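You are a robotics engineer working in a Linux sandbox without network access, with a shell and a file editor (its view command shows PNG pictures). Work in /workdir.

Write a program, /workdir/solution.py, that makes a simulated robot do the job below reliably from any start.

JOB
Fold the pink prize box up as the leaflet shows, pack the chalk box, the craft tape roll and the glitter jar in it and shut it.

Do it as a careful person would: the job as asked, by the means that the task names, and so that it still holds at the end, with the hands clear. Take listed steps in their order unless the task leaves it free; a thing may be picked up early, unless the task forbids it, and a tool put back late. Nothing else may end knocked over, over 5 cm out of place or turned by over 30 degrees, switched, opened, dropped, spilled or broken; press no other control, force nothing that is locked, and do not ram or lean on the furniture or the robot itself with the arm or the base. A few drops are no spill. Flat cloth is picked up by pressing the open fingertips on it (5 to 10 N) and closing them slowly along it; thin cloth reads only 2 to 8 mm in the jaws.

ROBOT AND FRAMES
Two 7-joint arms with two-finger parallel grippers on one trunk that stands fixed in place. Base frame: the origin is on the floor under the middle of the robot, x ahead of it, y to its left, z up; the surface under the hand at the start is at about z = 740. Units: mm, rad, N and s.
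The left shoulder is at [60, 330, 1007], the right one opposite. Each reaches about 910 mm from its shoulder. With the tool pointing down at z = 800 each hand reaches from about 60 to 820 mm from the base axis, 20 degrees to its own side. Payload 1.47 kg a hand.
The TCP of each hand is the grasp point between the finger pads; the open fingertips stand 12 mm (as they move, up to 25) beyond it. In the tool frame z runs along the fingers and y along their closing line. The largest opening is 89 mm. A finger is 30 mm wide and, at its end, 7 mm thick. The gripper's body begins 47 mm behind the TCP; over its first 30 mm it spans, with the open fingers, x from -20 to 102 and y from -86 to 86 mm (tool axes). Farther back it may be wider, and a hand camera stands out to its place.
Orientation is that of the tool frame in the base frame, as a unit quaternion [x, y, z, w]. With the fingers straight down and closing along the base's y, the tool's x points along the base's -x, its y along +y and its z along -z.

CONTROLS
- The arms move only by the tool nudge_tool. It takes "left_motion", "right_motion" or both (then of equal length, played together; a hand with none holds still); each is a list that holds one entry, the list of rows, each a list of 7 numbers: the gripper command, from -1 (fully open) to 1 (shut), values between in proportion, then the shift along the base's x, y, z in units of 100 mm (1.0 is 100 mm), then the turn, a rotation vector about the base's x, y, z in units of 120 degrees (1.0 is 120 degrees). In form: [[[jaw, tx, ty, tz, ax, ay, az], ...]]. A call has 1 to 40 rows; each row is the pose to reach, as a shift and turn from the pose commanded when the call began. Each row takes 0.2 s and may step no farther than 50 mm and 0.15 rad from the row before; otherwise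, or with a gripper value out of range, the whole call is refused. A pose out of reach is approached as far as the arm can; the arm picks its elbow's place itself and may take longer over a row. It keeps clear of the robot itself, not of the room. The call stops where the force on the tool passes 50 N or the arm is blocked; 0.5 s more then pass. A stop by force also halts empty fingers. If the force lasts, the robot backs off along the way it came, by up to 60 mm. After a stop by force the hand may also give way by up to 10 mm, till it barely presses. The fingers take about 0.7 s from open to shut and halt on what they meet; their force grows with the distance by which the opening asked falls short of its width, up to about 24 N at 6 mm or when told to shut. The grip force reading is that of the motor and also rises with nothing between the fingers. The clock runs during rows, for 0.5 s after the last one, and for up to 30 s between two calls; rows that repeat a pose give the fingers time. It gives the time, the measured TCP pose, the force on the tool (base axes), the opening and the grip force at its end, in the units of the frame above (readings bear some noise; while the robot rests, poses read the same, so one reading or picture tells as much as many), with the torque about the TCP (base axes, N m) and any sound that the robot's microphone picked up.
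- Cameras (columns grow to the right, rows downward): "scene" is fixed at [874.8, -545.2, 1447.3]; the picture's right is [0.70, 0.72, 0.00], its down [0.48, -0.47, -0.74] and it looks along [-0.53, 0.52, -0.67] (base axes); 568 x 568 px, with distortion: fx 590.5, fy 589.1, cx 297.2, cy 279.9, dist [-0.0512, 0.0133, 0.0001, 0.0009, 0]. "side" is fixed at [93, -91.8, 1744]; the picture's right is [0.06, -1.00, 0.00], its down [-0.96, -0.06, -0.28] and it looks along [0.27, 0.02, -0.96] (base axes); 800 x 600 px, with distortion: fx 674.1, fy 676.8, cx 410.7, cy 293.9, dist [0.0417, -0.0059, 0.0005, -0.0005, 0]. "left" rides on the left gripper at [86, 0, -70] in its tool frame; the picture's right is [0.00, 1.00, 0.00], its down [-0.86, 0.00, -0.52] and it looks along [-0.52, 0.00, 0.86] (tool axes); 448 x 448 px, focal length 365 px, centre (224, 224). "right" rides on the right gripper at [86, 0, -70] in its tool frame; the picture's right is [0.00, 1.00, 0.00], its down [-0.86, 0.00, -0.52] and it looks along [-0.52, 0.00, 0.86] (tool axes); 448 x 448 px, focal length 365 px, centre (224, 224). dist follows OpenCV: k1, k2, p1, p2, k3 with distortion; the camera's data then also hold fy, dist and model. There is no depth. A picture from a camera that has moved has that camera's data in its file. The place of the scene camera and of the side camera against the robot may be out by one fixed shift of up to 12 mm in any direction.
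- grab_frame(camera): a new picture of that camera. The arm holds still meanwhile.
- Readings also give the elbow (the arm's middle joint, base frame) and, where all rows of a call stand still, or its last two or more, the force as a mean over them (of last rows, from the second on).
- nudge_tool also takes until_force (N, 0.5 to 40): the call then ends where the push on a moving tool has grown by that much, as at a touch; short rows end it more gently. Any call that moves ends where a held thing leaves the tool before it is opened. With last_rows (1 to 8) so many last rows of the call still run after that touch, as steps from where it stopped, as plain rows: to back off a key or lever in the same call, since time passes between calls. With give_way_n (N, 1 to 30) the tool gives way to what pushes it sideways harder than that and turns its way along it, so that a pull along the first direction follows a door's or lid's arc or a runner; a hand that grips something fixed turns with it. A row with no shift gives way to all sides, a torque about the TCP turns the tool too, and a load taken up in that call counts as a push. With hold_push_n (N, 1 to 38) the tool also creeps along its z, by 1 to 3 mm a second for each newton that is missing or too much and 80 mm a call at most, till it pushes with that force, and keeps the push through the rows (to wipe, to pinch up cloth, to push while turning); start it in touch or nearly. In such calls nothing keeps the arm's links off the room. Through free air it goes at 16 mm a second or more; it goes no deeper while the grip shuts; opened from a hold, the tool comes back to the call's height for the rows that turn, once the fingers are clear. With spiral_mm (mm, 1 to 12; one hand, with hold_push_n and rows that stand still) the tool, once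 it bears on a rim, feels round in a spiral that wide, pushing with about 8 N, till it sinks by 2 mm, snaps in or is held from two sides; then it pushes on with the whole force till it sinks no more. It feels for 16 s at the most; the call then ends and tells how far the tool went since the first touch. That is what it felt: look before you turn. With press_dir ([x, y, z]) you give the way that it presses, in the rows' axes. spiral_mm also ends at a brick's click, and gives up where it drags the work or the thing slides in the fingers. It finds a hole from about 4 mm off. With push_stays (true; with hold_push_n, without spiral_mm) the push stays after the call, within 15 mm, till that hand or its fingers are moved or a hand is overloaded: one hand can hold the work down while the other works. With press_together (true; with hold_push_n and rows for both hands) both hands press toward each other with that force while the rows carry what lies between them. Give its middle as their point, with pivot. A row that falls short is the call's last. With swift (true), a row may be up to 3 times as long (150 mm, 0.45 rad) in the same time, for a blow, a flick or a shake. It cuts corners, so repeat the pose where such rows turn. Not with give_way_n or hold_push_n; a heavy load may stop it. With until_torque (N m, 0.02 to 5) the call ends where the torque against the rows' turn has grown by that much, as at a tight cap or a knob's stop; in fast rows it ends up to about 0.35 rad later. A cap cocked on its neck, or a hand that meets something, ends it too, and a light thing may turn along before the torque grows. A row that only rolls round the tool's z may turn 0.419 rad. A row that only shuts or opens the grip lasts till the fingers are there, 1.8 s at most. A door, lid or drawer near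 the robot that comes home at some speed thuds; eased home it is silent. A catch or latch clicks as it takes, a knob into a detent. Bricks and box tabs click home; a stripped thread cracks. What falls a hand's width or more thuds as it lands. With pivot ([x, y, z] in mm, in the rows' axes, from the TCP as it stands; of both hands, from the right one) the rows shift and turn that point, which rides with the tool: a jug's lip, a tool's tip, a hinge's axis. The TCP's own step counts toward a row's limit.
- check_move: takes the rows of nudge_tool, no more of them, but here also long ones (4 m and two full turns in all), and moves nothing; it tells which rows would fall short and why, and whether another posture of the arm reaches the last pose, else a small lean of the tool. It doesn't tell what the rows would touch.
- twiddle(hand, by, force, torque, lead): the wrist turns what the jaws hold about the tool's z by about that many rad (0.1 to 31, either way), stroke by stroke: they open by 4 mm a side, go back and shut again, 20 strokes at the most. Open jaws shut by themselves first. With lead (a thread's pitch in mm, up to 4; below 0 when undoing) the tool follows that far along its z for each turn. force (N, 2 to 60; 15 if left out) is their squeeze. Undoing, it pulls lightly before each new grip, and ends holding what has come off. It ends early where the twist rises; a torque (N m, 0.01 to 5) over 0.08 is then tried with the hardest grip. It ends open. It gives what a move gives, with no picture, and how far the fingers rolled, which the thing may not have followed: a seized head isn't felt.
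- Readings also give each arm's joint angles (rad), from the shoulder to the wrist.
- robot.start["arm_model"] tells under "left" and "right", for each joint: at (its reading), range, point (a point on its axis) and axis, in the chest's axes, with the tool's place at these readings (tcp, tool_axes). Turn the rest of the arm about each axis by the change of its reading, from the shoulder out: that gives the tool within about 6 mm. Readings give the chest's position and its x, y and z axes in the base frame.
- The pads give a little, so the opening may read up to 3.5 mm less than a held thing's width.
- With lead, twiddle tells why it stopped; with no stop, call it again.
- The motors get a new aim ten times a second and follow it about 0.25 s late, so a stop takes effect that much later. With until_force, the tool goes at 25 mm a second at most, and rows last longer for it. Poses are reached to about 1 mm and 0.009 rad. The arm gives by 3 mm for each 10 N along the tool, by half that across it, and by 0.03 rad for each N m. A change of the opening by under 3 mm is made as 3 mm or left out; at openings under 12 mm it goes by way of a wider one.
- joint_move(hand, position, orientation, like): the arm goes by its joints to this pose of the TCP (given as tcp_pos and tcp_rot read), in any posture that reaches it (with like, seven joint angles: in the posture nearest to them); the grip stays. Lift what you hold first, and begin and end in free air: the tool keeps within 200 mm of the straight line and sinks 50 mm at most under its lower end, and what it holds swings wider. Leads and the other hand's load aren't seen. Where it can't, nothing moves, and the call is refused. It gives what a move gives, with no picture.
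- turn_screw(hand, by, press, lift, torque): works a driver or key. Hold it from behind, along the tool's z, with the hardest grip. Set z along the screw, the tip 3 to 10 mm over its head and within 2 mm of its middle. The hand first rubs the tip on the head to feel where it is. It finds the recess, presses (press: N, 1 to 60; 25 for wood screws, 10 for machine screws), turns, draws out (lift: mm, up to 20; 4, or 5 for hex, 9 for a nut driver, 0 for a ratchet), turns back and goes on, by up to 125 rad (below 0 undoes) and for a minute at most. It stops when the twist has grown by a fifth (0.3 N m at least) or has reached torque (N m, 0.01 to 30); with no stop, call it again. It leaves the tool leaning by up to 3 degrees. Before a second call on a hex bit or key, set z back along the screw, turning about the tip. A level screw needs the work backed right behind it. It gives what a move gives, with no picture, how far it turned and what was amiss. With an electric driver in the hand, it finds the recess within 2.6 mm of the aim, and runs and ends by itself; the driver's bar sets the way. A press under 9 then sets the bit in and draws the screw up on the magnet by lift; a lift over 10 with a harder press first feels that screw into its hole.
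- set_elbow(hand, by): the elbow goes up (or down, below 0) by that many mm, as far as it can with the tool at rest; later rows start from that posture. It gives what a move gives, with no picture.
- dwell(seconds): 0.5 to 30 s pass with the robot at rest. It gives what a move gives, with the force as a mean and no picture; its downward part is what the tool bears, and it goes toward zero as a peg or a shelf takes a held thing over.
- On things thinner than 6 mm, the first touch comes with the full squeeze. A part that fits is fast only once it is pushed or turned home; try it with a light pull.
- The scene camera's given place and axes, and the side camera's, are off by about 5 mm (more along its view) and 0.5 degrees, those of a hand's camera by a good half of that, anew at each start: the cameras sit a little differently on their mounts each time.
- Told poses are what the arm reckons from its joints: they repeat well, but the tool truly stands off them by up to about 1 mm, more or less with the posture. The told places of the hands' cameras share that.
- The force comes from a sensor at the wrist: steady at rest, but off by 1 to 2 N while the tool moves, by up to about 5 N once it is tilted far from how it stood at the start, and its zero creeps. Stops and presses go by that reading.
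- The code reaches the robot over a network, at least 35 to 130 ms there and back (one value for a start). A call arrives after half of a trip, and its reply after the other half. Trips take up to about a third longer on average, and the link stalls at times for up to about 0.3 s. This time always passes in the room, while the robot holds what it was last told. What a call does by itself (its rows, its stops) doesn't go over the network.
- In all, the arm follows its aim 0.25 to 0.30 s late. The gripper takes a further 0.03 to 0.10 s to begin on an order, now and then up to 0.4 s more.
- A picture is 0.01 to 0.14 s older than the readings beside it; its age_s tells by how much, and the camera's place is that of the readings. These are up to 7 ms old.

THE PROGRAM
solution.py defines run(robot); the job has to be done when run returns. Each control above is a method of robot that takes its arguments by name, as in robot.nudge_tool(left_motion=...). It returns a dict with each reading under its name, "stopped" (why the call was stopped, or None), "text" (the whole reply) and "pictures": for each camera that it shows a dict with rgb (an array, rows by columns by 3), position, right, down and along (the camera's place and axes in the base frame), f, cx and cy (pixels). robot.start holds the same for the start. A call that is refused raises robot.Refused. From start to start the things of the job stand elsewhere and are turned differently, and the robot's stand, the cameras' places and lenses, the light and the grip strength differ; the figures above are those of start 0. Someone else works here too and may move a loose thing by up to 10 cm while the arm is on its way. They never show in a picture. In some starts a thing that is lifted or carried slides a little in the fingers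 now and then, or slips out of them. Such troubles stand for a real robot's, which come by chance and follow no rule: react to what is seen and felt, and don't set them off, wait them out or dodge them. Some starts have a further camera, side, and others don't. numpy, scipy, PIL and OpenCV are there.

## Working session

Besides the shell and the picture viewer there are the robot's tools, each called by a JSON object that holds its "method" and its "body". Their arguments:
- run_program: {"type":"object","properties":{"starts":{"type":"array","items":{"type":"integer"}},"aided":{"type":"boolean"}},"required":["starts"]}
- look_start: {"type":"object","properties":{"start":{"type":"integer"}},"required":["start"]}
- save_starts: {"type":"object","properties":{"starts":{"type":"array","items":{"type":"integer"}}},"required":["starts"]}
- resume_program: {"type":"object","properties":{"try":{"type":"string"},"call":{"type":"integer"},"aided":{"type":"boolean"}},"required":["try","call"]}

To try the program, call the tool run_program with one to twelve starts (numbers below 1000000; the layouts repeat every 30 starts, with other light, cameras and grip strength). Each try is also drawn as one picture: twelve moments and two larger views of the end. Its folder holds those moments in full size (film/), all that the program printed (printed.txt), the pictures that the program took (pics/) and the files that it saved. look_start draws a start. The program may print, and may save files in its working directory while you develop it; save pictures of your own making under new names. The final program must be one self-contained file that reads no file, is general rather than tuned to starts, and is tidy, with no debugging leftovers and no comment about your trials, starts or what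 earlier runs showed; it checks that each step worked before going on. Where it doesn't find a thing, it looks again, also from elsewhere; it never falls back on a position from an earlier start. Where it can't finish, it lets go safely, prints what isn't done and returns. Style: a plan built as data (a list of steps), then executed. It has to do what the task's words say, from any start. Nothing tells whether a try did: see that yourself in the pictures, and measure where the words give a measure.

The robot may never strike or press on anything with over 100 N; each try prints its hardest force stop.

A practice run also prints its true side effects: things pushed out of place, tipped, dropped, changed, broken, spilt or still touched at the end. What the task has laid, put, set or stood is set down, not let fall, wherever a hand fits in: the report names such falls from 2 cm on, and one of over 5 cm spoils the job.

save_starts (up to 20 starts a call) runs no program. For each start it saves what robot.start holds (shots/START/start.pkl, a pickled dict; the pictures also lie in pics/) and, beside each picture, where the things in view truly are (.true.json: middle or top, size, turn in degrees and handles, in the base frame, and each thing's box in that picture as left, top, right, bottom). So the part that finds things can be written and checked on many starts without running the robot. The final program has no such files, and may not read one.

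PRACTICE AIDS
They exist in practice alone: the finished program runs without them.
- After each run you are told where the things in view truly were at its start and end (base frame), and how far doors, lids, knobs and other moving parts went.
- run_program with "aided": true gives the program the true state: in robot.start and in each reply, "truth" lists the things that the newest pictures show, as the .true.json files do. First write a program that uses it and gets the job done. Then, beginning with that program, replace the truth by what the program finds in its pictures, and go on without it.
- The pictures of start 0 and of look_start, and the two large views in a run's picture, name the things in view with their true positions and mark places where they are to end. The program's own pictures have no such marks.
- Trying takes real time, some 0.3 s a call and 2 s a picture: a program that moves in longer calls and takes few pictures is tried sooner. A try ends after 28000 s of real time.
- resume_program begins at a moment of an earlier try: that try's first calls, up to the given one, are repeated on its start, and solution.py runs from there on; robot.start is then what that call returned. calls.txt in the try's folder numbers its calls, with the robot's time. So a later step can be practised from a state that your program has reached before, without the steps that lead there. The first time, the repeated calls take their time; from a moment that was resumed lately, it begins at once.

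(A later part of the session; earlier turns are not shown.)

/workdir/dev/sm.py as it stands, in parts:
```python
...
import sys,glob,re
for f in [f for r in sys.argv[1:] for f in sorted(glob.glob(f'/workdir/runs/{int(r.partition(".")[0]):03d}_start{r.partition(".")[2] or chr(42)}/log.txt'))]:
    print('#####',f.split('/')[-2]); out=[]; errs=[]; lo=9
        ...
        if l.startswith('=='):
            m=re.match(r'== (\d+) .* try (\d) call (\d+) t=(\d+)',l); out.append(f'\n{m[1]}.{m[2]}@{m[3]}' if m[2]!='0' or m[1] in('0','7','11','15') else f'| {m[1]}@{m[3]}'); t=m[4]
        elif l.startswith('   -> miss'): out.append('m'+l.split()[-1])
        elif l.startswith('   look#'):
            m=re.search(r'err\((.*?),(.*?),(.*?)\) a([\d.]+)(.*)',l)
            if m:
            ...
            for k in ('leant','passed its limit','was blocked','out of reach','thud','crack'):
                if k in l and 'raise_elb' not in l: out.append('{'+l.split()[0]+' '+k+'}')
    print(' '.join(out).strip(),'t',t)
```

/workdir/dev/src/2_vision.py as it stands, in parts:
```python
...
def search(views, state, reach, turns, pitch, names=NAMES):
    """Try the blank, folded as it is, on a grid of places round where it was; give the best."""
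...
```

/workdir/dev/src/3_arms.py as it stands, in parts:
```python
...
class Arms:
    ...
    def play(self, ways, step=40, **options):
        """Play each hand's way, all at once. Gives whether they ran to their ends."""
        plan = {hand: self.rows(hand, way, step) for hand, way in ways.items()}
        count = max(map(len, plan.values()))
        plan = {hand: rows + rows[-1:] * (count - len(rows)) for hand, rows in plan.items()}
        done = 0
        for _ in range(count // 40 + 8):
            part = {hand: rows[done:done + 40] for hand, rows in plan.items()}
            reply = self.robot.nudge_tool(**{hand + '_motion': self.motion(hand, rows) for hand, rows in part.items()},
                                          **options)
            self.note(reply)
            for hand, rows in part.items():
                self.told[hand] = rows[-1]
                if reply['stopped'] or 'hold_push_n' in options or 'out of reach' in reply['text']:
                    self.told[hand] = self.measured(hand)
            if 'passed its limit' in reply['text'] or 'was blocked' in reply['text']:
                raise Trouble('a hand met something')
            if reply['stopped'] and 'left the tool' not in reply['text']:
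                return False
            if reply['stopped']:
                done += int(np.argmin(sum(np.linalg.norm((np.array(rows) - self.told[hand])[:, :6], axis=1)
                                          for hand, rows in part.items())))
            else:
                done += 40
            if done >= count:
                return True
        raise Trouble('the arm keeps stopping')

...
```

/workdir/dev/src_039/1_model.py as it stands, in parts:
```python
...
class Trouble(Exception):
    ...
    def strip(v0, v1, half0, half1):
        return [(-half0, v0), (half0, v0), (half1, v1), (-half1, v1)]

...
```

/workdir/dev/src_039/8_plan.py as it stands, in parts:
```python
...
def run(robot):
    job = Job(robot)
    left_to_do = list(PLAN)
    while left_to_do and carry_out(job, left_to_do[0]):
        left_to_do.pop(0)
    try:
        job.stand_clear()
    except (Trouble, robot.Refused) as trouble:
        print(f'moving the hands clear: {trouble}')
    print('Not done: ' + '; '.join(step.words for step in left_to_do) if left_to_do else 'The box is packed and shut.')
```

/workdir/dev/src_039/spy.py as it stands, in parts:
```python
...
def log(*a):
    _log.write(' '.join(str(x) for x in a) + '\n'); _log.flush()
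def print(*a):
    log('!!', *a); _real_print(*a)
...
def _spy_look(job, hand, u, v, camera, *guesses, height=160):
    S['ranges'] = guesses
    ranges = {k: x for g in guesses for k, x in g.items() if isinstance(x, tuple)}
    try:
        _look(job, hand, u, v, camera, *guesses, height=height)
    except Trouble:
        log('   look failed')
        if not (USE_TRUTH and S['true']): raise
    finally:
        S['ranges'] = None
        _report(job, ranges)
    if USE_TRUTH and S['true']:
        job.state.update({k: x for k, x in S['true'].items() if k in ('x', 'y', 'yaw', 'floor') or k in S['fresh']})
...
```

```bash
cd /workdir; cp -r dev/src dev/src_041; cd dev; cat > sq.py <<'EOF'
"""sq.py RUN... : only the unusual events of spy logs"""
import sys,glob,re
for f in [f for r in sys.argv[1:] for f in sorted(glob.glob(f'/workdir/runs/{int(r.partition(".")[0]):03d}_start{r.partition(".")[2] or chr(42)}/log.txt'))]:
    out=[]; lo=9; big=0; step=''
    for l in open(f):
        l=l.rstrip()
        if l.startswith('=='):
            m=re.match(r'== (\d+) .* try (\d) call (\d+)',l); step=f'{m[1]}.{m[2]}@{m[3]}'
        elif l.startswith('   -> miss'):
            x=float(l.split()[-1])
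            if x>0 or step.startswith('18.'): out.append(f'{step}:m{x}')
        elif l.startswith('   look#'):
            m=re.search(r' a([\d.]+)',l); lo=min(lo,float(m[1]))
            m=re.search(r'err\((.*?),(.*?),',l)
            if m: big=max(big,abs(float(m[1])),abs(float(m[2])))
        elif l.startswith(('!!','   look failed','Trace')) or 'Error' in l: out.append(f'<{step} '+l.strip()[3:70]+'>')
        else:
            for k in ('leant','passed its limit','was blocked','out of reach','thud','crack'):
                if k in l and 'raise_elb' not in l: out.append('{'+l.split()[0]+' '+k+'}')
    print(f.split('/')[-2][4:],f'a>{lo} e<{big}',' '.join(out).replace('<18.0@','<').replace(' The box is packed and shut.',' OK'))
EOF
python3 sq.py 41; awk '/^== 8 /{p=1} /^== 9 /{p=0} p' ../runs/041_start36/log.txt | cut -c1-200 | sed -E 's/(ch|cr|gl)=[^ ]+//g' | head -50
```

```text
start33 a>0.84 e<3.7 18.0@360:m-9.2 <360 OK>
start36 a>0.61 e<11.1 {#175 passed its limit} <8.0@169 roll the inner wall over and lock it: a hand met something> 8.1@185:m1.0 17.0@385:minf 18.0@414:m-7.9 <414 OK>
start38 a>0.79 e<3.7 18.0@363:m-6.9 <363 OK>
start43 a>0.74 e<3.5 18.0@362:m-16.0 <362 OK>
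start44 a>0.84 e<3.4 18.0@365:m-9.3 <365 OK>
start47 a>0.78 e<3.7 18.0@359:m-6.5 <359 OK>
start50 a>0.86 e<4.7 12.0@249:m0.8 15.0@322:minf 18.0@386:m-9.0 <386 OK>
start52 a>0.85 e<3.0 17.0@343:minf 18.0@373:m-7.4 <373 OK>
start54 a>0.78 e<2.6 18.0@364:m-7.6 <364 OK>
start55 a>0.75 e<2.6 18.0@363:m-9.3 <363 OK>
start57 a>0.77 e<2.8 18.0@361:m-18.3 <361 OK>
start59 a>0.81 e<3.1 15.0@307:minf 18.0@387:m-9.3 <387 OK>
== 8 roll the inner wall over and lock it try 0 call 169 t=356
#170 roll_inne:1053 bend_inne:1012 l(0.0,149.8,48.9) F(1,0,-0) w0 g23 | 
#171 roll_inne:1053 bend_inne:1014 l(1.0,40.0,57.3) F(-0,3,4) w0 g22 | F=91 T=66 I=12 fF=93 fN=92 ~=419,-100,0.0
#172 roll_inne:1053 bend_inne:1017 l(0.0,56.2,53.7) F(-0,-1,3) w42 | F=84 T=79 I=10 fF=89 fN=89 ~=419,-97,1.0
#173 roll_inne:1053 bend_inne:1024 l(0.1,56.0,48.9) F(-3,3,12) w38 g5 | SF=88 F=91 T=81 I=9 fF=97 fN=91
#174 roll_inne:1053 bend_inne:1024 l(0.3,57.5,47.0) F(-8,7,22) w36 g9 | SF=89 T=84 I=11 fN=97
#175 roll_inne:1054 squeeze_i:1034 l(0.9,59.3,43.9) F(-0,0,3) w30 | T=85 I=24 fF=93 fN=92 ~=419,-98,0.5 stopped in row 6 (left hand): the force on the tool passed its limit at 54 N (the readings are f
!! roll the inner wall over and lock it: a hand met something
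#176 stand_cle:734 rise:583 l(0.6,60.0,122.8) F(0,0,0) w30 | F=52 T=46 I=14 fF=89 fN=89 ~=420,-98,1.0
#177 let_go:713 set_width:586 r(-85.0,-26.0,23.5) F(1,-0,-0) w32 | SN=88
#178 let_go:715 rise:583 r(-85.6,-26.6,107.8) F(0,0,-0) w32 | SF=87 ~=420,-98,0.5
#179 stand_cle:734 rise:583 r(-85.8,-26.5,127.6) F(0,0,-0) w32 | 
#180 stand_cle:736 park:725 l(78.0,262.1,218.8) F(0,0,0) w50 | ~=420,-98,1.0
#181 stand_cle:736 park:725 r(78.7,-356.0,219.2) F(0,0,0) w50 | lid=0 ~=420,-98,0.5
#182 refit:742 l(-0.1,131.2,220.9) F(0,0,-0) w89 | 
#184 refit:742 r(-0.1,-199.8,219.8) F(-0,-0,0) w89 | ~=420,-98,1.0
== 8 roll the inner wall over and lock it try 1 call 185 t=391
#186 _spy_look:1550 look:671 l(0.8,75.0,159.9) F(0,-0,0) w89 | ~=420,-98,0.5
   look#187 err(0.1,0.8,0.4) a0.64 F=77/52 T=0/46 I=1/14 fN=93/89
#188 roll_inne:1050 pinch_sid:944 r(-86.2,-27.7,23.8) F(0,0,-0) w36 | ~=420,-98,1.0
#189 roll_inne:1050 pinch_sid:945 r(-86.4,-27.6,23.7) F(0,0,-0) w3 g24 | SN=90 ~=420,-97,1.0
#190 roll_inne:1053 bend_inne:1012 l(-0.1,122.2,76.7) F(1,0,-0) w0 g23 | ~=421,-97,1.0
#191 roll_inne:1053 bend_inne:1014 l(0.4,39.4,55.4) F(1,-0,2) w0 g23 | F=79 T=75 I=22 ~=420,-97,1.0
#192 roll_inne:1053 bend_inne:1017 l(-0.0,56.4,54.6) F(-2,1,7) w42 | F=76 T=77 I=20 ~=421,-97,1.0
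#193 roll_inne:1053 bend_inne:1024 l(0.2,57.3,46.6) F(-4,3,10) w38 g4 | SF=88 F=91 T=76 fF=95 fN=91
#194 roll_inne:1053 bend_inne:1024 l(1.4,59.1,42.3) F(-3,4,11) w36 g5 | SF=89 T=84 I=25 fN=95
#195 roll_inne:1054 squeeze_i:1034 l(2.5,63.5,21.9) F(-7,16,23) w40 g18 | SF=90 T=96 I=60 fF=92 fN=92 ~=421,-99,0.5
#196 roll_inne:1054 squeeze_i:1036 l(3.0,63.1,18.5) F(-4,1,20) w42 g17 | 
#197 roll_inne:1054 squeeze_i:1039 l(2.9,63.2,18.6) F(-4,10,18) w42 g17 | 
#198 roll_inne:1054 squeeze_i:1036 l(2.1,59.0,13.1) F(0,-10,12) w34 g16 | F=90 T=97 I=61 fF=90 fN=90 ~=421,-96,1.0
#199 roll_inne:1054 squeeze_i:1039 l(1.8,59.2,11.8) F(-0,-1,9) w35 | 
#200 roll_inne:1054 squeeze_i:1036 l(-0.8,62.3,11.5) F(-2,-8,6) w33 g16 | F=89 T=96 I=63 ~=419,-93,2.0
#201 roll_inne:1054 squeeze_i:1039 l(-0.2,60.0,13.5) F(-1,-0,6) w34 g3 | I=58 ~=420,-94,2.0
#202 roll_inne:1054 squeeze_i:1036 l(0.3,59.4,8.8) F(-1,-9,10) w30 g12 | I=63 ~=419,-93,2.0
#203 roll_inne:1054 squeeze_i:1039 l(0.9,59.9,8.1) F(0,-1,5) w36 g4 | ~=419,-94,2.5
#204 roll_inne:1054 squeeze_i:1042 l(-0.3,68.3,60.7) F(1,0,1) w31 | SF=87 F=62 T=65 I=39 fF=89 fN=89 ~=420,-97,1.0 stopped in row 3 (left hand): the held thing left 
#205 roll_inne:1054 squeeze_i:1042 l(0.3,69.0,80.1) F(0,0,0) w30 | F=52 T=57 I=36 ~=420,-97,1.5
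#206 _spy_look:1550 look:671 l(-0.5,50.0,159.8) F(-0,0,0) w89 | ~=420,-97,1.0
   look#207 err(-0.1,-0.1,0.3) a0.61 F=53/52 T=84/57 I=94/36 fN=95/89
#208 _spy_look:1550 look:671 l(-0.0,74.2,160.4) F(-0,0,0) w89 | 
   look#209 err(-0.5,-11.1,0.4) a0.66 F=28/52 T=97/57 I=25/36
   -> miss 1.0
== 8 roll the inner wall over and lock it try 2 call 209 t=440
#210 roll_inne:1053 bend_inne:1020 l(0.4,83.8,28.6) F(0,0,-0) w89 | 
#211 roll_inne:1053 bend_inne:1021 l(0.4,58.2,45.2) F(1,7,0) w43 | B=-2 SN=91 F=91 T=60 I=37 fF=95 fN=95 rock=2 ~=420,-101,0.0
#212 roll_inne:1053 bend_inne:1024 l(1.6,61.4,40.0) F(0,2,-1) w35 | B=-1 T=71 I=44 fN=91 rock=1 ~=420,-102,0.0 stopped in row 2 (left hand): the held thing left 
#213 roll_inne:1053 bend_inne:1024 l(1.2,59.7,40.2) F(2,5,-2) w35 | fN=90 ~=420,-103,0.0
#214 roll_inne:1053 bend_inne:1024 l(1.0,60.1,37.2) F(1,5,3) w34 g3 | B=0 SN=90 T=72 I=45 fF=94 fN=93 rock=0 ~=420,-104,-0.5
#215 roll_inne:1054 squeeze_i:1034 l(2.5,61.1,16.2) F(0,8,9) w32 g6 | SF=89 T=90 I=55 fF=93
#216 roll_inne:1054 squeeze_i:1036 l(2.8,67.3,11.7) F(0,6,10) w21 g22 | F=89 T=86 I=78 fF=90 fN=90 ~=420,-104,0.0
```

```bash
cd /workdir; ls; wc -l dev/src/*.py; cat dev/src/5_fold.py
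```

```text
dev
pics
runs
shots
solution.py
start0
  173 dev/src/1_model.py
  276 dev/src/2_vision.py
  174 dev/src/3_arms.py
  123 dev/src/4_job.py
  326 dev/src/5_fold.py
  200 dev/src/6_lid.py
  108 dev/src/7_pack.py
   56 dev/src/8_plan.py
  112 dev/src/spy.py
   37 dev/src/truth.py
 1585 total
# ---------------------------------------------------------------------------------------------------
# The steps. Each gives by how much it missed its aim; nothing or less means that it worked.

SET_SHARE = 0.6
SET_TIME = 10


def find_blank(job):
    """Find the flat blank, and learn from it how the hands' cameras truly sit."""
    arms, roughly = job.arms, {'x': 20, 'y': 20, 'yaw': 5}
    views = [job.view(camera) for camera in job.gains]
    for hand in HANDS:
        job.park(hand)
    if job.attempt:
        arms.play({hand: [job.tip(50 * job.attempt - 100, -160 * MIRROR[hand], 280, 0, OPEN)] for hand in HANDS})
    views += [job.view(hand) for hand in HANDS]
    found = refine(views, search(views, job.state, 330, np.arange(-24, 25, 6), 12), roughly, (16, 10, 6))
    if agreement(views, found) < 0.15:
        return 1
    job.state, views = found, []
    for camera, height, lean in ((-90, 190, 0), (0, 190, 0), (0, 100, 0), (90, 150, 15)):
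        arms.play({'left': [job.tip(0, 110, height, camera, OPEN, (0, lean))],
                   'right': [job.tip(0, -190, height, -camera, OPEN, (0, -lean))]})
        views += [job.view(hand) for hand in HANDS]
    job.state = search(views, job.state, 120, (-4, 0, 4), 8)
    arms.reach('left', job.tip(0, 30, 80, 90), job.tip(0, 30, 22, 90))
    if not arms.touch('left', job.tip(0, 30, -15, 90), 4):
        return 1
    job.state['z'] += (arms.measured('left') - job.tip(0, 30, CARD - 0.4, 90))[2]
    arms.travel('left', job.tip(0, 30, 160, 90, OPEN))
    views.append(job.view('left'))
    mounts = {hand: job.mounts[hand] for hand in HANDS}
    job.state = refine(views, job.state, roughly, (20, 16, 16, 12, 10, 10), mounts=mounts)
    fits = [agreement([view], refine([view], job.state, {'x': 2, 'y': 2, 'yaw': 0.5}, (5, 3))) for view in views]
    miss = max(0.45 - min(fits), 0.7 - np.mean(fits))
    if miss <= 0:
        job.mounts.update(mounts)
    return miss


def overfold(job, name, first, wanted):
    """How far to fold a crease so that it springs back to the wanted angle."""
    if name in job.overfold and job.state[name] > 50:
        job.overfold[name] = min(first + 12, job.overfold[name] + wanted - job.state[name])
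    return job.overfold.setdefault(name, first)


# A panel that lies on the board. The three stances are the right hand's opening and its outward lean: to prise
# the panel up, to get under it and to sweep it over. survey(job, flat, guess) holds the card down and looks.
Flat = namedtuple('Flat', 'name hinge length camera first second sweep aside top wanted least survey')


def survey_side(job, flat, guess):
    """The ears of a side are bent back alike when it is folded far over; the front one is hidden."""
    _, back_ear, front_ear = carried_by(flat.name)
    job.hold('left', 0, 45, 30, 25)
    job.look('right', flat.hinge[0] / 4, -125, -90, {**guess, back_ear: (-45, 5)} if flat.name in job.overfold else guess)
    job.state[front_ear] = job.state[back_ear]
    job.hold('left', 0, 45, 30, 25)


SIDES = [Flat(side_name(side), (side * 86.5, 10), 47, -90, (70, 4), (70, 8), (36, 4), -22, 148, 90, 86, survey_side)
         for side in (NEAR, FAR)]


def edge_pad(job, flat, r, h, stance, along=0):
    """The right hand with the tip of its outer pad r out from the panel's crease."""
    outward = PANELS[flat.name].outward
    out = heading(outward)[:2]
    return job.tip(*(flat.hinge + r * out + (0, along)), h, flat.camera, stance[0], stance[1] * out, outward)


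def lift_edge(job, flat, force, start, end, step):
    """Press the pad on the panel's edge and lift it by friction. Gives whether the pad stayed on it."""
    arms, inward = job.arms, -heading(PANELS[flat.name].outward + job.state['yaw'])
    arms.push('right', force, inward, [arms.told['right']] * 4)
    for low, high in ((start, (start + end) / 2), ((start + end) / 2, end)):
        arc = [shifted(arms.told['right'], flat.length * ((cosd(low) - cosd(a)) * inward + (0, 0, sind(a) - sind(low))))
               for a in np.linspace(low, high, 4)[1:]]
        arms.push('right', force, inward, arc, step=step)
        if (arms.told['right'] - arc[-1])[:3] @ inward > 14:
            return False
    return True


def prise(job, flat):
    """Bend the panel up far enough for a fingertip to get under it. Gives whether that worked."""
    arms, length = job.arms, flat.length

    def pad(r, h, stance=flat.first):
        return edge_pad(job, flat, r, h, stance)

    arms.reach('right', pad(length + 10, 80), pad(length + 9, 7))
    arms.touch('right', pad(length + 9, -4), 3, step=2)
    level = max(-1, (arms.measured('right') - pad(length + 9, 0))[2])
    arms.move('right', pad(length + 2, level - 1))
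    lifted = lift_edge(job, flat, min(21, 15 + 2 * job.attempt), 0, 42, 2)
    if lifted:
        arms.travel('right', pad(length + 14, 0.67 * length, flat.second))
    arms.rise('right', 50)
    return lifted


def fold_flat(job, flat):
    """Get a finger under the panel and hold it folded well past square, so that it springs back to square."""
    arms, name, length = job.arms, flat.name, flat.length
    inward = -heading(PANELS[name].outward + job.state['yaw'])

    def pad(r, h, stance=flat.second):
        return edge_pad(job, flat, r, h, stance, flat.aside * (stance == flat.sweep))

    def behind(a, r=length - 9):
        return pad(r * cosd(a) + 1.5 * sind(a), 1.5 + r * sind(a) - 1.5 * cosd(a), flat.sweep)

    def any_rest():
        return {name: (0, SET_SHARE * job.overfold.get(name, flat.top) + 5)}

    flat.survey(job, flat, any_rest() if job.attempt else {})
    if job.state[name] >= flat.least:
        return 0
    if job.state[name] < 10:
        if not prise(job, flat):
            return np.inf
        flat.survey(job, flat, {name: 17.0})
    angle = job.state[name]
    if angle < 40:
        level = max(3, length * sind(angle) - 11)
        arms.reach('right', pad(length + 10, 80), pad(length + 10, level))
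        arms.move('right', pad(length * cosd(angle) + 3, level))
        if not lift_edge(job, flat, 8 + job.attempt, angle, max(46, angle + 12), 3):
            arms.rise('right', 60)
            return np.inf
        here = arms.told['right']
        arms.move('right', *[shifted(here, length * (a * inward + (0, 0, b))) for a, b in ((0.21, 0.15), (0.38, 0.22))],
                  step=4)
    else:
        arms.reach('right', pad(length + 10, 80, flat.sweep), pad(length + 5, length - 26, flat.sweep))
        arms.move('right', behind(min(angle - 12, 75), length - 13), step=10)
    top = overfold(job, name, flat.top, flat.wanted)
    arms.move('right', behind(90, length - 11), *[behind(a) for a in range(105, int(top) - 4, 15)], behind(top), step=4)
    arms.insist('right', behind(top), 14)
    arms.dwell(SET_TIME)
    clear = SET_SHARE * top - 20
    arms.move('right', *[behind(a) for a in np.arange(top - 15, clear, -15)], behind(clear), step=8)
    arms.travel('right', pad((length - 9) * cosd(clear) + 6, 80, flat.sweep))
    job.state[name] = flat.wanted
    flat.survey(job, flat, any_rest())
    job.play.update(dict.fromkeys(carried_by(name), 3))
    return flat.least - job.state[name]


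def fold_ear(job, side, end, hand, post):
    """Turn the ear in between the nearly shut fingers, then push it farther with the corner of one pad."""
    arms, name = job.arms, ear_name(side, end)
    hinge = np.array([side * 86.5, end * 68.5])

    def along(a):
        return np.array([-side * sind(a), end * cosd(a)])

    def fork(a, h=22, width=6, wide=1):
        return job.tip(*(hinge + 38 * along(a) + (side * wide, 0)), h, side * end * (a - 90), width)

    def behind(a, h=13):
        corner = hinge + 42 * along(a) + 1.5 * along(a - 90)
        return job.tip(*(corner - (side * 14.5, 0)), h, 0, 30, (0, end * 12), end * 90)

    other = HANDS[hand == 'left']
    if job.posts[hand]:
        job.hold(other, *post)
        job.let_go(hand)
    job.hold(other, *post)
    job.look(hand, side * 55, end * 60, -side * end * 90, {name: (-45, 110)} if job.attempt else {})
    if job.state[name] < 86:
        start = max(0, job.state[name])
        wide = 12 if start < 20 else 0
        arms.reach(hand, fork(start, 90, 64, wide), fork(start, 22, 64, wide))
        arms.move(hand, fork(start, 22, 30, wide / 3), *[fork(start)] * 3)
        arms.move(hand, *[fork(a) for a in np.linspace(start, 90, 14)], step=20)
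        top = overfold(job, name, 150, 90)
        arms.move(hand, job.tip(side * 40, end * 72, 18, 0, 30, (0, end * 6), end * 90),
                  *[behind(a) for a in np.linspace(95, top, 7)], step=8)
        arms.dwell(SET_TIME)
        arms.move(hand, *[behind(a) for a in np.linspace(top, 78, 5)[1:]], step=12)
        arms.travel(hand, behind(78, 90))
        job.state[name] = 90
        job.look(hand, side * 45, end * 50, 0, {name: (-30, 120)})
    return 86 - job.state[name]


def side_grip(job, side, h=24, width=0, pitch=0):
    """The right hand astride a side wall, with the tray pitched up about its back crease."""
    v = 44 - (h - 24) * 0.47
    return job.tip(side * 86.5, -72 + v * cosd(pitch) - h * sind(pitch), v * sind(pitch) + h * cosd(pitch),
                   -90, width, (0, -25 - pitch))


def pinch_side(job, side):
    job.arms.reach('right', side_grip(job, side, 100, 36), side_grip(job, side, 24, 36))
    job.arms.move('right', side_grip(job, side, 24, 12), *[side_grip(job, side)] * 3)
    job.posts['right'] = 'pinch'
    job.state[side_name(side)] = 90


def look_at_front(job):
    job.look('left', 0, 75, 0, {'front': (0, 95), 'rim': (0, 100), 'inner': (0, 110)})


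def raise_front(job):
    """Tip the tray so that the front lifts off the board, get a finger under it and stand it up."""
    arms = job.arms

    def fork(v, h, lean, width):
        return job.tip(0, v, h, 0, width, (0, lean))

    def arc(a, width=8, r=72):
        return fork(72 + r * cosd(a), 1.5 + r * sind(a), 90 - a, width)

    job.let_go('left')
    job.let_go('right')
    if job.attempt:
        look_at_front(job)
    else:
        job.look('left', 0, 75, 0)
    if job.state['front'] < 35:
        arms.reach('left', fork(200, 150, 45, 50))
        if abs(job.state['far side'] - 90) > 3:
            pinch_side(job, FAR)
            job.let_go('right')
        pinch_side(job, NEAR)
        arms.move('right', *[side_grip(job, NEAR, pitch=a) for a in (3, 6, 9, 12, 14)])
        arms.reach('left', fork(187, 103, 45, 50))
        arms.move('left', fork(137, 53, 45, 50), step=15)
        shares = np.linspace(0, 1, 7)[1:]
        arms.play({'left': [fork(137 - 14 * k, 53, 45, 50 - 42 * k) for k in shares],
                   'right': [side_grip(job, NEAR, pitch=14 * (1 - k)) for k in shares]})
        arms.move('left', *[arc(a) for a in range(50, 91, 5)], fork(66, 73, -4, 8))
        arms.dwell(8)
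        arms.move('left', *[arc(a) for a in range(90, 54, -5)], arc(55, 30), arc(55, 30))
        arms.travel('left', arc(55, 30, 130))
        job.state['front'] = 50
        job.look('left', 0, 75, 0, {'front': (0, 95)})
        job.play.update(front=3, rim=3, inner=3)
    return 35 - job.state['front']


def on_inner_wall(front, roll, r):
    """The place (v, h) on the inner wall's face, r from its crease, with the rim and it turned by roll."""
    return (np.array([72, 1.5]) + 48 * heading(front)[:2] + 6 * heading(front + roll / 2)[:2]
            + r * heading(front + roll)[:2] + 1.5 * heading(front + roll - 90)[:2])


def bend_inner_wall(job):
    """Stand the front wall up and bend the inner wall level, ending with the left hand astride both."""
    arms = job.arms

    def pusher(v, h, lean, width=0):
        return job.tip(0, v, h, 0, width, (0, lean), -90)

    def behind(a, width=OPEN):
        return job.tip(0, 74 + 48 * cosd(a), max(4, 48 * sind(a) - 9), 0, width, (0, 20), 90)

    front, rolled = job.state['front'], job.state['rim'] + job.state['inner']
    if rolled < 60:
        first = max(15, front - 18)
        v, h = on_inner_wall(first, rolled, 30)
        arms.reach('left', pusher(v + 25, h + 50, 40), pusher(v + 6, h + 4, 40))
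        stages = ((50, 5, 40), (65, 25, 30), (80, 40, 15), (91, 55, 8), (91, 75, 8), (91, 90, 8))
        arms.move('left', *[pusher(*(on_inner_wall(angle, max(roll, rolled), 30) + (3, 0)), lean)
                            for angle, roll, lean in stages if angle > first], step=6)
        v, h = on_inner_wall(91, 90, 28)
        arms.move('left', pusher(v - 3, h, 0), pusher(v - 3, h, 0, 42), pusher(v - 3, h, 8, 42), step=6)
    else:
        outside = shifted(behind(front), 10 * heading(90 + job.state['yaw']))
        arms.reach('left', shifted(outside, (0, 0, 80)), outside)
        arms.move('left', *[behind(a) for a in np.linspace(front, 89, 8)], behind(89, 65), behind(89, 42), step=5)
    for roll, lean in ((110, 8), (125, 6)):
        v, h = on_inner_wall(91, roll, 28)
        arms.move('left', pusher(v, h, lean, 75 - v), step=5)


def squeeze_inner_wall(job):
    """Bring the inner wall's foot to the front wall. Its tabs scrape the floor, so it is pinched very low."""
    arms = job.arms

    def astride(inside, h, outside=75):
        return job.tip(0, (inside + outside) / 2, h, 0, outside - inside)

    arms.move('left', astride(43, 32), astride(44, 11), step=4)
    for h in (5, 2.5, 7, 1):
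        arms.move('left', astride(47, h + 1), astride(52, h), astride(57, h), astride(62, h), astride(62, h),
                  *[job.tip(0, 68.5, h, 0)] * 4, step=3)
        together = arms.width('left') < 13
        arms.move('left', *[astride(46, h + 3, 76)] * 3)
        if together:
            break
    arms.travel('left', job.tip(0, 66, 25, 0, 30), job.tip(0, 69, 80, 0, 30))


def roll_inner_wall(job):
    """Push the inner wall over the ears, squeeze it to the front wall and press the tabs home."""
    arms = job.arms
    if job.posts['right'] != 'pinch':
        look_at_front(job)
        pinch_side(job, NEAR)
    arms.heard = ''
    if job.state['front'] < 80 or job.state['rim'] + job.state['inner'] < 150:
        bend_inner_wall(job)
        squeeze_inner_wall(job)
    job.state.update(front=89.5, rim=85, inner=95)
    job.look('left', 0, 50, 0, {'front': (0, 95)})
    if job.state['front'] < 80:
        look_at_front(job)
        return 1
    arms.reach('left', job.tip(0, 68, 80, 0), job.tip(0, 68, 62, 0))
    if arms.touch('left', job.tip(0, 68, 42, 0), 5, step=2):
        arms.push('left', 13, DOWNWARD)
        arms.push('left', 20 + 5 * job.attempt, DOWNWARD)
    arms.rise('left', 40)
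    if 'click' not in arms.heard and not job.attempt:
        return 1
    job.state.update(front=89.5, rim=93, inner=87)
    job.state.update(dict.fromkeys([*map(side_name, (NEAR, FAR)), ear_name(NEAR, FRONT), ear_name(FAR, FRONT)], 90))
    job.play = {ear_name(side, BACK): 2 for side in (NEAR, FAR)}
    return 0
```

```bash
cd /workdir; cat dev/src/3_arms.py dev/src/4_job.py
```

```text
# ---------------------------------------------------------------------------------------------------
# Moving the arms. A pose is [x, y, z of the TCP, azimuth of the hand's camera, lean toward x,
# lean toward y, opening]; the lean is that of the hand's upper end.

HANDS = ('left', 'right')
DOWN = Rotation.from_quat([0, 1, 0, 0])
OPEN = 89.0
SHOULDERS = {'left': (60, 330), 'right': (60, -330)}
MIRROR = {'left': -1, 'right': 1}


def tip_reach(width):
    """How far the fingertips stand beyond the TCP."""
    return np.sqrt(55 ** 2 - (width / 2 - 8.8) ** 2) - 29.3


def orientation(pose):
    lean = Rotation.from_rotvec([-pose[5], pose[4], 0], degrees=True)
    return lean * Rotation.from_euler('z', pose[3] - 180, degrees=True) * DOWN


def bearing(hand, place):
    """The azimuth of a place as seen from the shoulder."""
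    x, y = place[:2] - np.array(SHOULDERS[hand])
    return np.degrees(np.arctan2(y, x))


def shifted(pose, shift, width=None):
    return np.r_[pose[:3] + shift, pose[3:6], pose[6] if width is None else width]


class Arms:
    """Plays ways made of poses, and keeps track of the pose that each arm was last told."""

    def __init__(self, robot):
        self.robot, self.reading = robot, robot.start
        self.heard = ''
        rolls = {hand: np.degrees(self.reading[hand + '_joint angles'][6]) for hand in HANDS}
        self.told = {hand: np.r_[0, 0, 0, -MIRROR[hand] * rolls[hand], 0, 0, OPEN] for hand in HANDS}
        self.told = {hand: self.measured(hand) for hand in HANDS}

    def measured(self, hand):
        turn = Rotation.from_quat(self.reading[hand + '_tcp_rot'])
        up = -turn.apply([0, 0, 1])
        lean = up[:2] * np.degrees(np.arccos(np.clip(up[2], -1, 1))) / max(np.hypot(*up[:2]), 1e-9)
        camera = (Rotation.from_rotvec([lean[1], -lean[0], 0], degrees=True) * turn).apply([1, 0, 0])
        before = self.told[hand]
        azimuth = before[3] + wrap(np.degrees(np.arctan2(camera[1], camera[0])) - before[3])
        return np.r_[self.reading[hand + '_tcp_pos'], azimuth, lean, before[6]]

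    def force(self, hand):
        return np.linalg.norm(self.reading[hand + '_contact_force'])

    def width(self, hand):
        return self.reading[hand + '_gripper_width']

    def holds(self, hand):
        """Whether something keeps the fingers from the opening that they were told."""
        return self.width(hand) > self.told[hand][6] + 1.2 or self.reading[hand + '_grip_force'] > 4

    def solids(self):
        return [solid for hand in HANDS for solid in hand_solids(
            np.array(self.reading[hand + '_tcp_pos']), orientation(self.measured(hand)).as_matrix(), self.width(hand))]

    def rows(self, hand, way, step):
        rows, here = [], self.told[hand]
        for pose in way:
            change = pose - here
            turn = np.hypot(*change[4:6]) + abs(change[3])
            count = max(1, int(np.ceil(max(np.linalg.norm(change[:3]) / step, turn / 8))))
            rows += [here + change * (k + 1) / count for k in range(count)]
            here = pose
        return rows

    def motion(self, hand, rows):
        start = self.told[hand]
        back = orientation(start).inv()
        return [[[float(np.clip(1 - 2 * row[6] / OPEN, -1, 1)), *((row[:3] - start[:3]) / 100).tolist(),
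                  *((orientation(row) * back).as_rotvec(degrees=True) / 120).tolist()] for row in rows]]

    def play(self, ways, step=40, **options):
        """Play each hand's way, all at once. Gives whether they ran to their ends."""
        plan = {hand: self.rows(hand, way, step) for hand, way in ways.items()}
        count = max(map(len, plan.values()))
        plan = {hand: rows + rows[-1:] * (count - len(rows)) for hand, rows in plan.items()}
        done = 0
        for _ in range(count // 40 + 8):
            part = {hand: rows[done:done + 40] for hand, rows in plan.items()}
            reply = self.robot.nudge_tool(**{hand + '_motion': self.motion(hand, rows) for hand, rows in part.items()},
                                          **options)
            self.note(reply)
            for hand, rows in part.items():
                self.told[hand] = rows[-1]
                if reply['stopped'] or 'hold_push_n' in options or 'out of reach' in reply['text']:
                    self.told[hand] = self.measured(hand)
            if 'passed its limit' in reply['text'] or 'was blocked' in reply['text']:
                raise Trouble('a hand met something')
            if reply['stopped'] and 'left the tool' not in reply['text']:
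                return False
            if reply['stopped']:
                done += int(np.argmin(sum(np.linalg.norm((np.array(rows) - self.told[hand])[:, :6], axis=1)
                                          for hand, rows in part.items())))
            else:
                done += 40
            if done >= count:
                return True
        raise Trouble('the arm keeps stopping')

    def note(self, reply):
        self.reading = reply
        self.heard += reply['text'].partition('heard:')[2].partition('\n')[0]

    def move(self, hand, *way, step=40, **options):
        return self.play({hand: way}, step, **options)

    def travel(self, hand, *way, step=40, **options):
        """A move that ends in free air, where the pose that is read is the pose that the arm was told."""
        finished = self.move(hand, *way, step=step, **options)
        error = self.measured(hand) - self.told[hand]
        self.told[hand] = self.told[hand] + error * (1 if np.linalg.norm(error[:3]) > 1.5 else 0.5)
        return finished

    def reach(self, hand, *way, step=40):
        """Travel, slowly over the last stretch, and make sure of having arrived."""
        before, goal = [self.told[hand], *way][-2:]
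        stretch = (before - goal) * 18 / max(18, np.linalg.norm((before - goal)[:3]))
        self.travel(hand, *way[:-1], *[goal + stretch * share for share in (1, 0.55, 0.22, 0)], step=step)
        if np.linalg.norm((self.told[hand] - goal)[:3]) > 3:
            self.travel(hand, goal, step=10)
        if np.linalg.norm((self.told[hand] - goal)[:3]) > 6:
            raise Trouble(f'the {hand} hand cannot get there')

    def rise(self, hand, by, width=None):
        self.travel(hand, shifted(self.told[hand], (0, 0, by), width))

    def set_width(self, hand, width, rows=3):
        self.move(hand, *[shifted(self.told[hand], 0, width)] * rows)

    def touch(self, hand, pose, force, step=3):
        """Go toward a pose until something is felt. Gives whether it was."""
        return not self.move(hand, pose, step=step, until_force=force)

    def push(self, hand, force, direction, way=None, step=3, **options):
        way = way or [self.told[hand]] * 5
        self.move(hand, *way, step=step, hold_push_n=force, press_dir=[float(k) for k in direction], **options)

    def insist(self, hand, pose, most):
        """Make up for the give of the arm until the tool itself is at the pose, with a force up to most."""
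        for _ in range(4):
            error = (pose - self.measured(hand))[:3]
            if np.linalg.norm(error) < 1.2 or self.force(hand) > most:
                return
            self.move(hand, shifted(self.told[hand], error * min(1, 5 / np.linalg.norm(error))), step=3)

    def dwell(self, seconds):
        self.note(self.robot.dwell(seconds=seconds))

    def askew(self, hand):
        """How far the upper arm has twisted, in rad; it drifts as the arm works."""
        return abs(self.reading[hand + '_joint angles'][2])

    def straighten(self, hand):
        """Go back, bit by bit and with the hand in place, to the posture with the elbow straight up."""
        pose, now = self.told[hand], np.array(self.reading[hand + '_joint angles'])
        aim = bearing(hand, pose)
        upright = np.radians([MIRROR[hand] * aim, 0, 0, 118, 0, 66, MIRROR[hand] * (aim - pose[3])])
        stages = int(np.ceil(self.askew(hand) / 0.7))
        for k in range(stages):
            like = now + (upright - now) * (k + 1) / stages
            self.note(self.robot.joint_move(hand=hand, position=pose[:3].tolist(), like=like.tolist(),
                                            orientation=orientation(pose).as_quat().tolist()))
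        self.told[hand] = self.measured(hand)


# ---------------------------------------------------------------------------------------------------
# What the program knows about the work, and the moves that all steps share.

DOWNWARD = (0, 0, -1)


class Job:
    def __init__(self, robot):
        self.robot, self.arms = robot, Arms(robot)
        self.gains = {camera: white_gains(picture['rgb']) for camera, picture in robot.start['pictures'].items()}
        self.mounts = {camera: np.zeros(6) for camera in self.gains}
        x, y, _ = np.mean([robot.start[hand + '_tcp_pos'] for hand in HANDS], axis=0)
        self.state = {**dict.fromkeys(PANELS, 0.0), 'x': x, 'y': y, 'z': TABLE_Z + BOARD, 'yaw': 0.0}
        self.play = {}
        self.posts = dict.fromkeys(HANDS)
        self.sightings = {}
        self.overfold = {}
        self.attempt = 0

    def to_base(self, point):
        return turn_matrix((0, 0, 1), self.state['yaw']) @ point + [self.state[key] for key in 'xyz']

    def to_box(self, points):
        return (points - np.array([self.state[key] for key in 'xyz'])) @ turn_matrix((0, 0, 1), self.state['yaw'])

    def tip(self, u, v, h, camera, width=0.0, lean=(0, 0), pad=None):
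        """The pose with the middle of the fingertips at this place, or the tip of the pad on the side named."""
        yaw = self.state['yaw']
        pose = np.r_[0, 0, 0, camera + yaw, turn_matrix((0, 0, 1), yaw)[:2, :2] @ lean, width]
        turn = orientation(pose)
        across = 0 if pad is None else np.sign(turn.apply([0, 1, 0]) @ heading(pad + yaw)) * width / 2
        return shifted(pose, self.to_base([u, v, h]) - turn.apply([0, across, tip_reach(width)]))

    def view(self, camera):
        picture = self.robot.grab_frame(camera=camera)['pictures'][camera]
        view = View(camera, picture, self.gains[camera], self.mounts[camera], self.arms.solids())
        if camera in HANDS:
            for item in ITEMS:
                sighting = find_item(view, item, self.state['z'])
                if sighting and sighting.misfit < 3.5:
                    self.sightings[item] = sighting
        return view

    def look(self, hand, u, v, camera, *guesses, height=160):
        """Update the state by the guess that fits best, from over this place; from higher up if need be."""
        views = []
        for higher, reach, enough in ((0, 24, 0.6), (50, 130, 0.5)):
            self.arms.travel(hand, self.tip(u, v, height + higher, camera, OPEN))
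            views.append(self.view(hand))
            states = [track(views, self.state, self.play, guess, reach) for guess in guesses or [{}]]
            fits = [agreement(views, state) for state in states]
            if max(fits) > enough:
                self.state = states[np.argmax(fits)]
                return
        raise Trouble('the box does not look as it should')

    def bear_on(self, hand, pose, force):
        """Come down toward the pose until the hand touches, and leave it pressing there."""
        arms = self.arms
        if not arms.touch(hand, pose, 5, step=5):
            raise Trouble('there is nothing to hold down')
        home = np.r_[SHOULDERS[hand] - pose[:2], 0]
        ease = 0.06 * force * home / np.linalg.norm(home)
        for _ in range(2):
            arms.push(hand, force, DOWNWARD, [shifted(arms.told[hand], ease)] * 4, push_stays=True)
            ease = np.clip(0.2 * np.array(arms.reading[hand + '_contact_force']) * (1, 1, 0), -3, 3)
            if np.linalg.norm(ease) < 1:
                break

    def hold(self, hand, u, v, width, lean):
        """Hold the card down at this place, with the hand leaning toward its own side."""
        def over(h):
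            return self.tip(u, v, h, 90 * np.sign(lean), width, (0, lean))

        if self.posts[hand] != (u, v) or np.hypot(*(self.arms.measured(hand) - over(0))[:2]) > 12:
            self.let_go(hand)
            self.arms.reach(hand, over(100), over(60))
            self.bear_on(hand, over(-6), 28)
            self.posts[hand] = (u, v)
            if (self.arms.measured(hand) - over(0))[2] > 16:
                raise Trouble('something is under the holding hand')

    def let_go(self, hand):
        post, self.posts[hand] = self.posts[hand], None
        if post == 'item':
            here = self.arms.told[hand]
            self.arms.touch(hand, shifted(here, (0, 0, self.state['z'] + tip_reach(here[6]) + 3.5 - here[2])), 3, step=4)
            self.arms.set_width(hand, here[6] + 15)
        if post == 'pinch':
            self.arms.set_width(hand, 32)
        if post:
            self.arms.rise(hand, 85)

    def park(self, hand):
        """Go aside to where the upper arm stands upright, so that it can be untwisted while the hand stays put."""
        arms = self.arms
        self.let_go(hand)
        shoulder_x, shoulder_y = SHOULDERS[hand]
        y = self.state['y'] - 45 - 310 * MIRROR[hand]
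        x = shoulder_x + np.sqrt(max(300 ** 2, 460 ** 2 - (y - shoulder_y) ** 2))
        clear = shifted(arms.told[hand], (0, 0, max(0, self.state['z'] + 150 - arms.told[hand][2])))
        arms.travel(hand, clear, np.r_[x, y, TABLE_Z + 250, 0, 0, 0, 50])
        if arms.askew(hand) > 0.3:
            with suppress(self.robot.Refused):
                arms.straighten(hand)

    def stand_clear(self):
        """Let go of everything, go straight up and then aside."""
        for hand in HANDS:
            self.let_go(hand)
            self.arms.rise(hand, max(0, self.state['z'] + 150 - self.arms.told[hand][2]))
        for hand in HANDS:
            self.park(hand)

    def refit(self):
        """Find the box again with both hands' cameras, after an attempt that went wrong."""
        views = []
        for hand, v, camera in (('left', 130, 90), ('right', -200, -90)):
            self.arms.travel(hand, self.tip(0, v, 220, camera, OPEN))
            views.append(self.view(hand))
        self.state = track(views, self.state, self.play, {}, 130)
```

```bash
cd /workdir; cat dev/src/8_plan.py; cat dev/sm.py; ls runs | tail -20; sed -n '/STEP 8/,/STEP 9/p' runs/041_start36/log.txt | cut -c1-230 | head -60
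```

```text
# ---------------------------------------------------------------------------------------------------
# The plan. A step is tried again while it misses; after its last attempt a miss up to grace will do.

Step = namedtuple('Step', 'words action details grace')
ATTEMPTS = 4

PLAN = [
    Step('find the blank', find_blank, (), 0),
    *(Step(f'fold the {side.name} up', fold_flat, (side,), 4) for side in SIDES),
    Step('fold the far back ear in', fold_ear, (FAR, BACK, 'right', (0, 85, 60, 25)), 4),
    Step('fold the near back ear in', fold_ear, (NEAR, BACK, 'right', (0, 85, 60, 25)), 4),
    Step('fold the far front ear in', fold_ear, (FAR, FRONT, 'right', (-30, 146, 50, 20)), 8),
    Step('fold the near front ear in', fold_ear, (NEAR, FRONT, 'left', (0, -110, 60, -25)), 8),
    Step('fold the front wall up', raise_front, (), 10),
    Step('roll the inner wall over and lock it', roll_inner_wall, (), 0),
    Step('bring the tray within reach of both hands', draw_tray_in, (), 0),
    Step('fold the back wall up', raise_back, (), 5),
    *(Step(f'fold the {wing.name} in', fold_flat, (wing,), 3) for wing in WINGS),
    Step('fold the flap in', fold_flat, (FLAP,), 10),
    Step('set the box on its floor', set_tray_down, (), 0),
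    *(Step(f'pack the {item.name}', pack, (item,), 12) for item in ITEMS),
    Step('shut the lid', shut_lid, (), 0),
]


def carry_out(job, step):
    """Gives whether the step is done."""
    miss, shaken = np.inf, False
    for job.attempt in range(ATTEMPTS):
        try:
            if shaken:
                job.stand_clear()
                if step.action is not find_blank:
                    job.refit()
            for hand in HANDS:
                if job.arms.askew(hand) > 0.8 and not job.posts[hand] and step.action is not find_blank:
                    job.park(hand)
            miss, shaken = step.action(job, *step.details), False
        except (Trouble, job.robot.Refused) as trouble:
            print(f'{step.words}: {trouble}')
            miss, shaken = np.inf, True
        if miss <= 0:
            break
    return miss <= step.grace


def run(robot):
    job = Job(robot)
    left_to_do = list(PLAN)
    while left_to_do and carry_out(job, left_to_do[0]):
        left_to_do.pop(0)
    try:
        job.stand_clear()
    except (Trouble, robot.Refused) as trouble:
        print(f'moving the hands clear: {trouble}')
    print('Not done: ' + '; '.join(step.words for step in left_to_do) if left_to_do else 'The box is packed and shut.')
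"""sm.py RUN... : short summary of spy logs"""
import sys,glob,re
for f in [f for r in sys.argv[1:] for f in sorted(glob.glob(f'/workdir/runs/{int(r.partition(".")[0]):03d}_start{r.partition(".")[2] or chr(42)}/log.txt'))]:
    print('#####',f.split('/')[-2]); out=[]; errs=[]; lo=9
    for l in open(f):
        l=l.rstrip()
        if l.startswith('=='):
            m=re.match(r'== (\d+) .* try (\d) call (\d+) t=(\d+)',l); out.append(f'\n{m[1]}.{m[2]}@{m[3]}' if m[2]!='0' or m[1] in('0','7','11','15') else f'| {m[1]}@{m[3]}'); t=m[4]
        elif l.startswith('   -> miss'): out.append('m'+l.split()[-1])
        elif l.startswith('   look#'):
            m=re.search(r'err\((.*?),(.*?),(.*?)\) a([\d.]+)(.*)',l)
            if m:
                e=[float(m[k]) for k in (1,2,3)]; a=float(m[4]); bad=[x for x in m[5].split() if abs(int(x.split('=')[1].split('/')[0])-int(x.split('/')[1]))>4 and x[0] not in 'TI']
                if max(abs(e[0]),abs(e[1]))>2.5 or abs(e[2])>0.9 or a<0.72 or bad: out.append('['+l.split()[0][4:]+f' {e[0]},{e[1]},{e[2]} a{a} '+' '.join(bad)+']')
            else:
                m=re.search(r' a([\d.]+)',l)
                if float(m[1])<0.72: out.append('['+l.strip()+']')
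        elif l.startswith(('!!','END','   look failed','Trace')) or 'Error' in l: out.append('<'+l.strip()[:110]+'>')
        else:
            for k in ('leant','passed its limit','was blocked','out of reach','thud','crack'):
                if k in l and 'raise_elb' not in l: out.append('{'+l.split()[0]+' '+k+'}')
    print(' '.join(out).strip(),'t',t)
039_start2
039_start21
039_start23
039_start26
039_start28
039_start4
039_start7
040_start19
041_start33
041_start36
041_start38
041_start43
041_start44
041_start47
041_start50
041_start52
041_start54
041_start55
041_start57
041_start59
```

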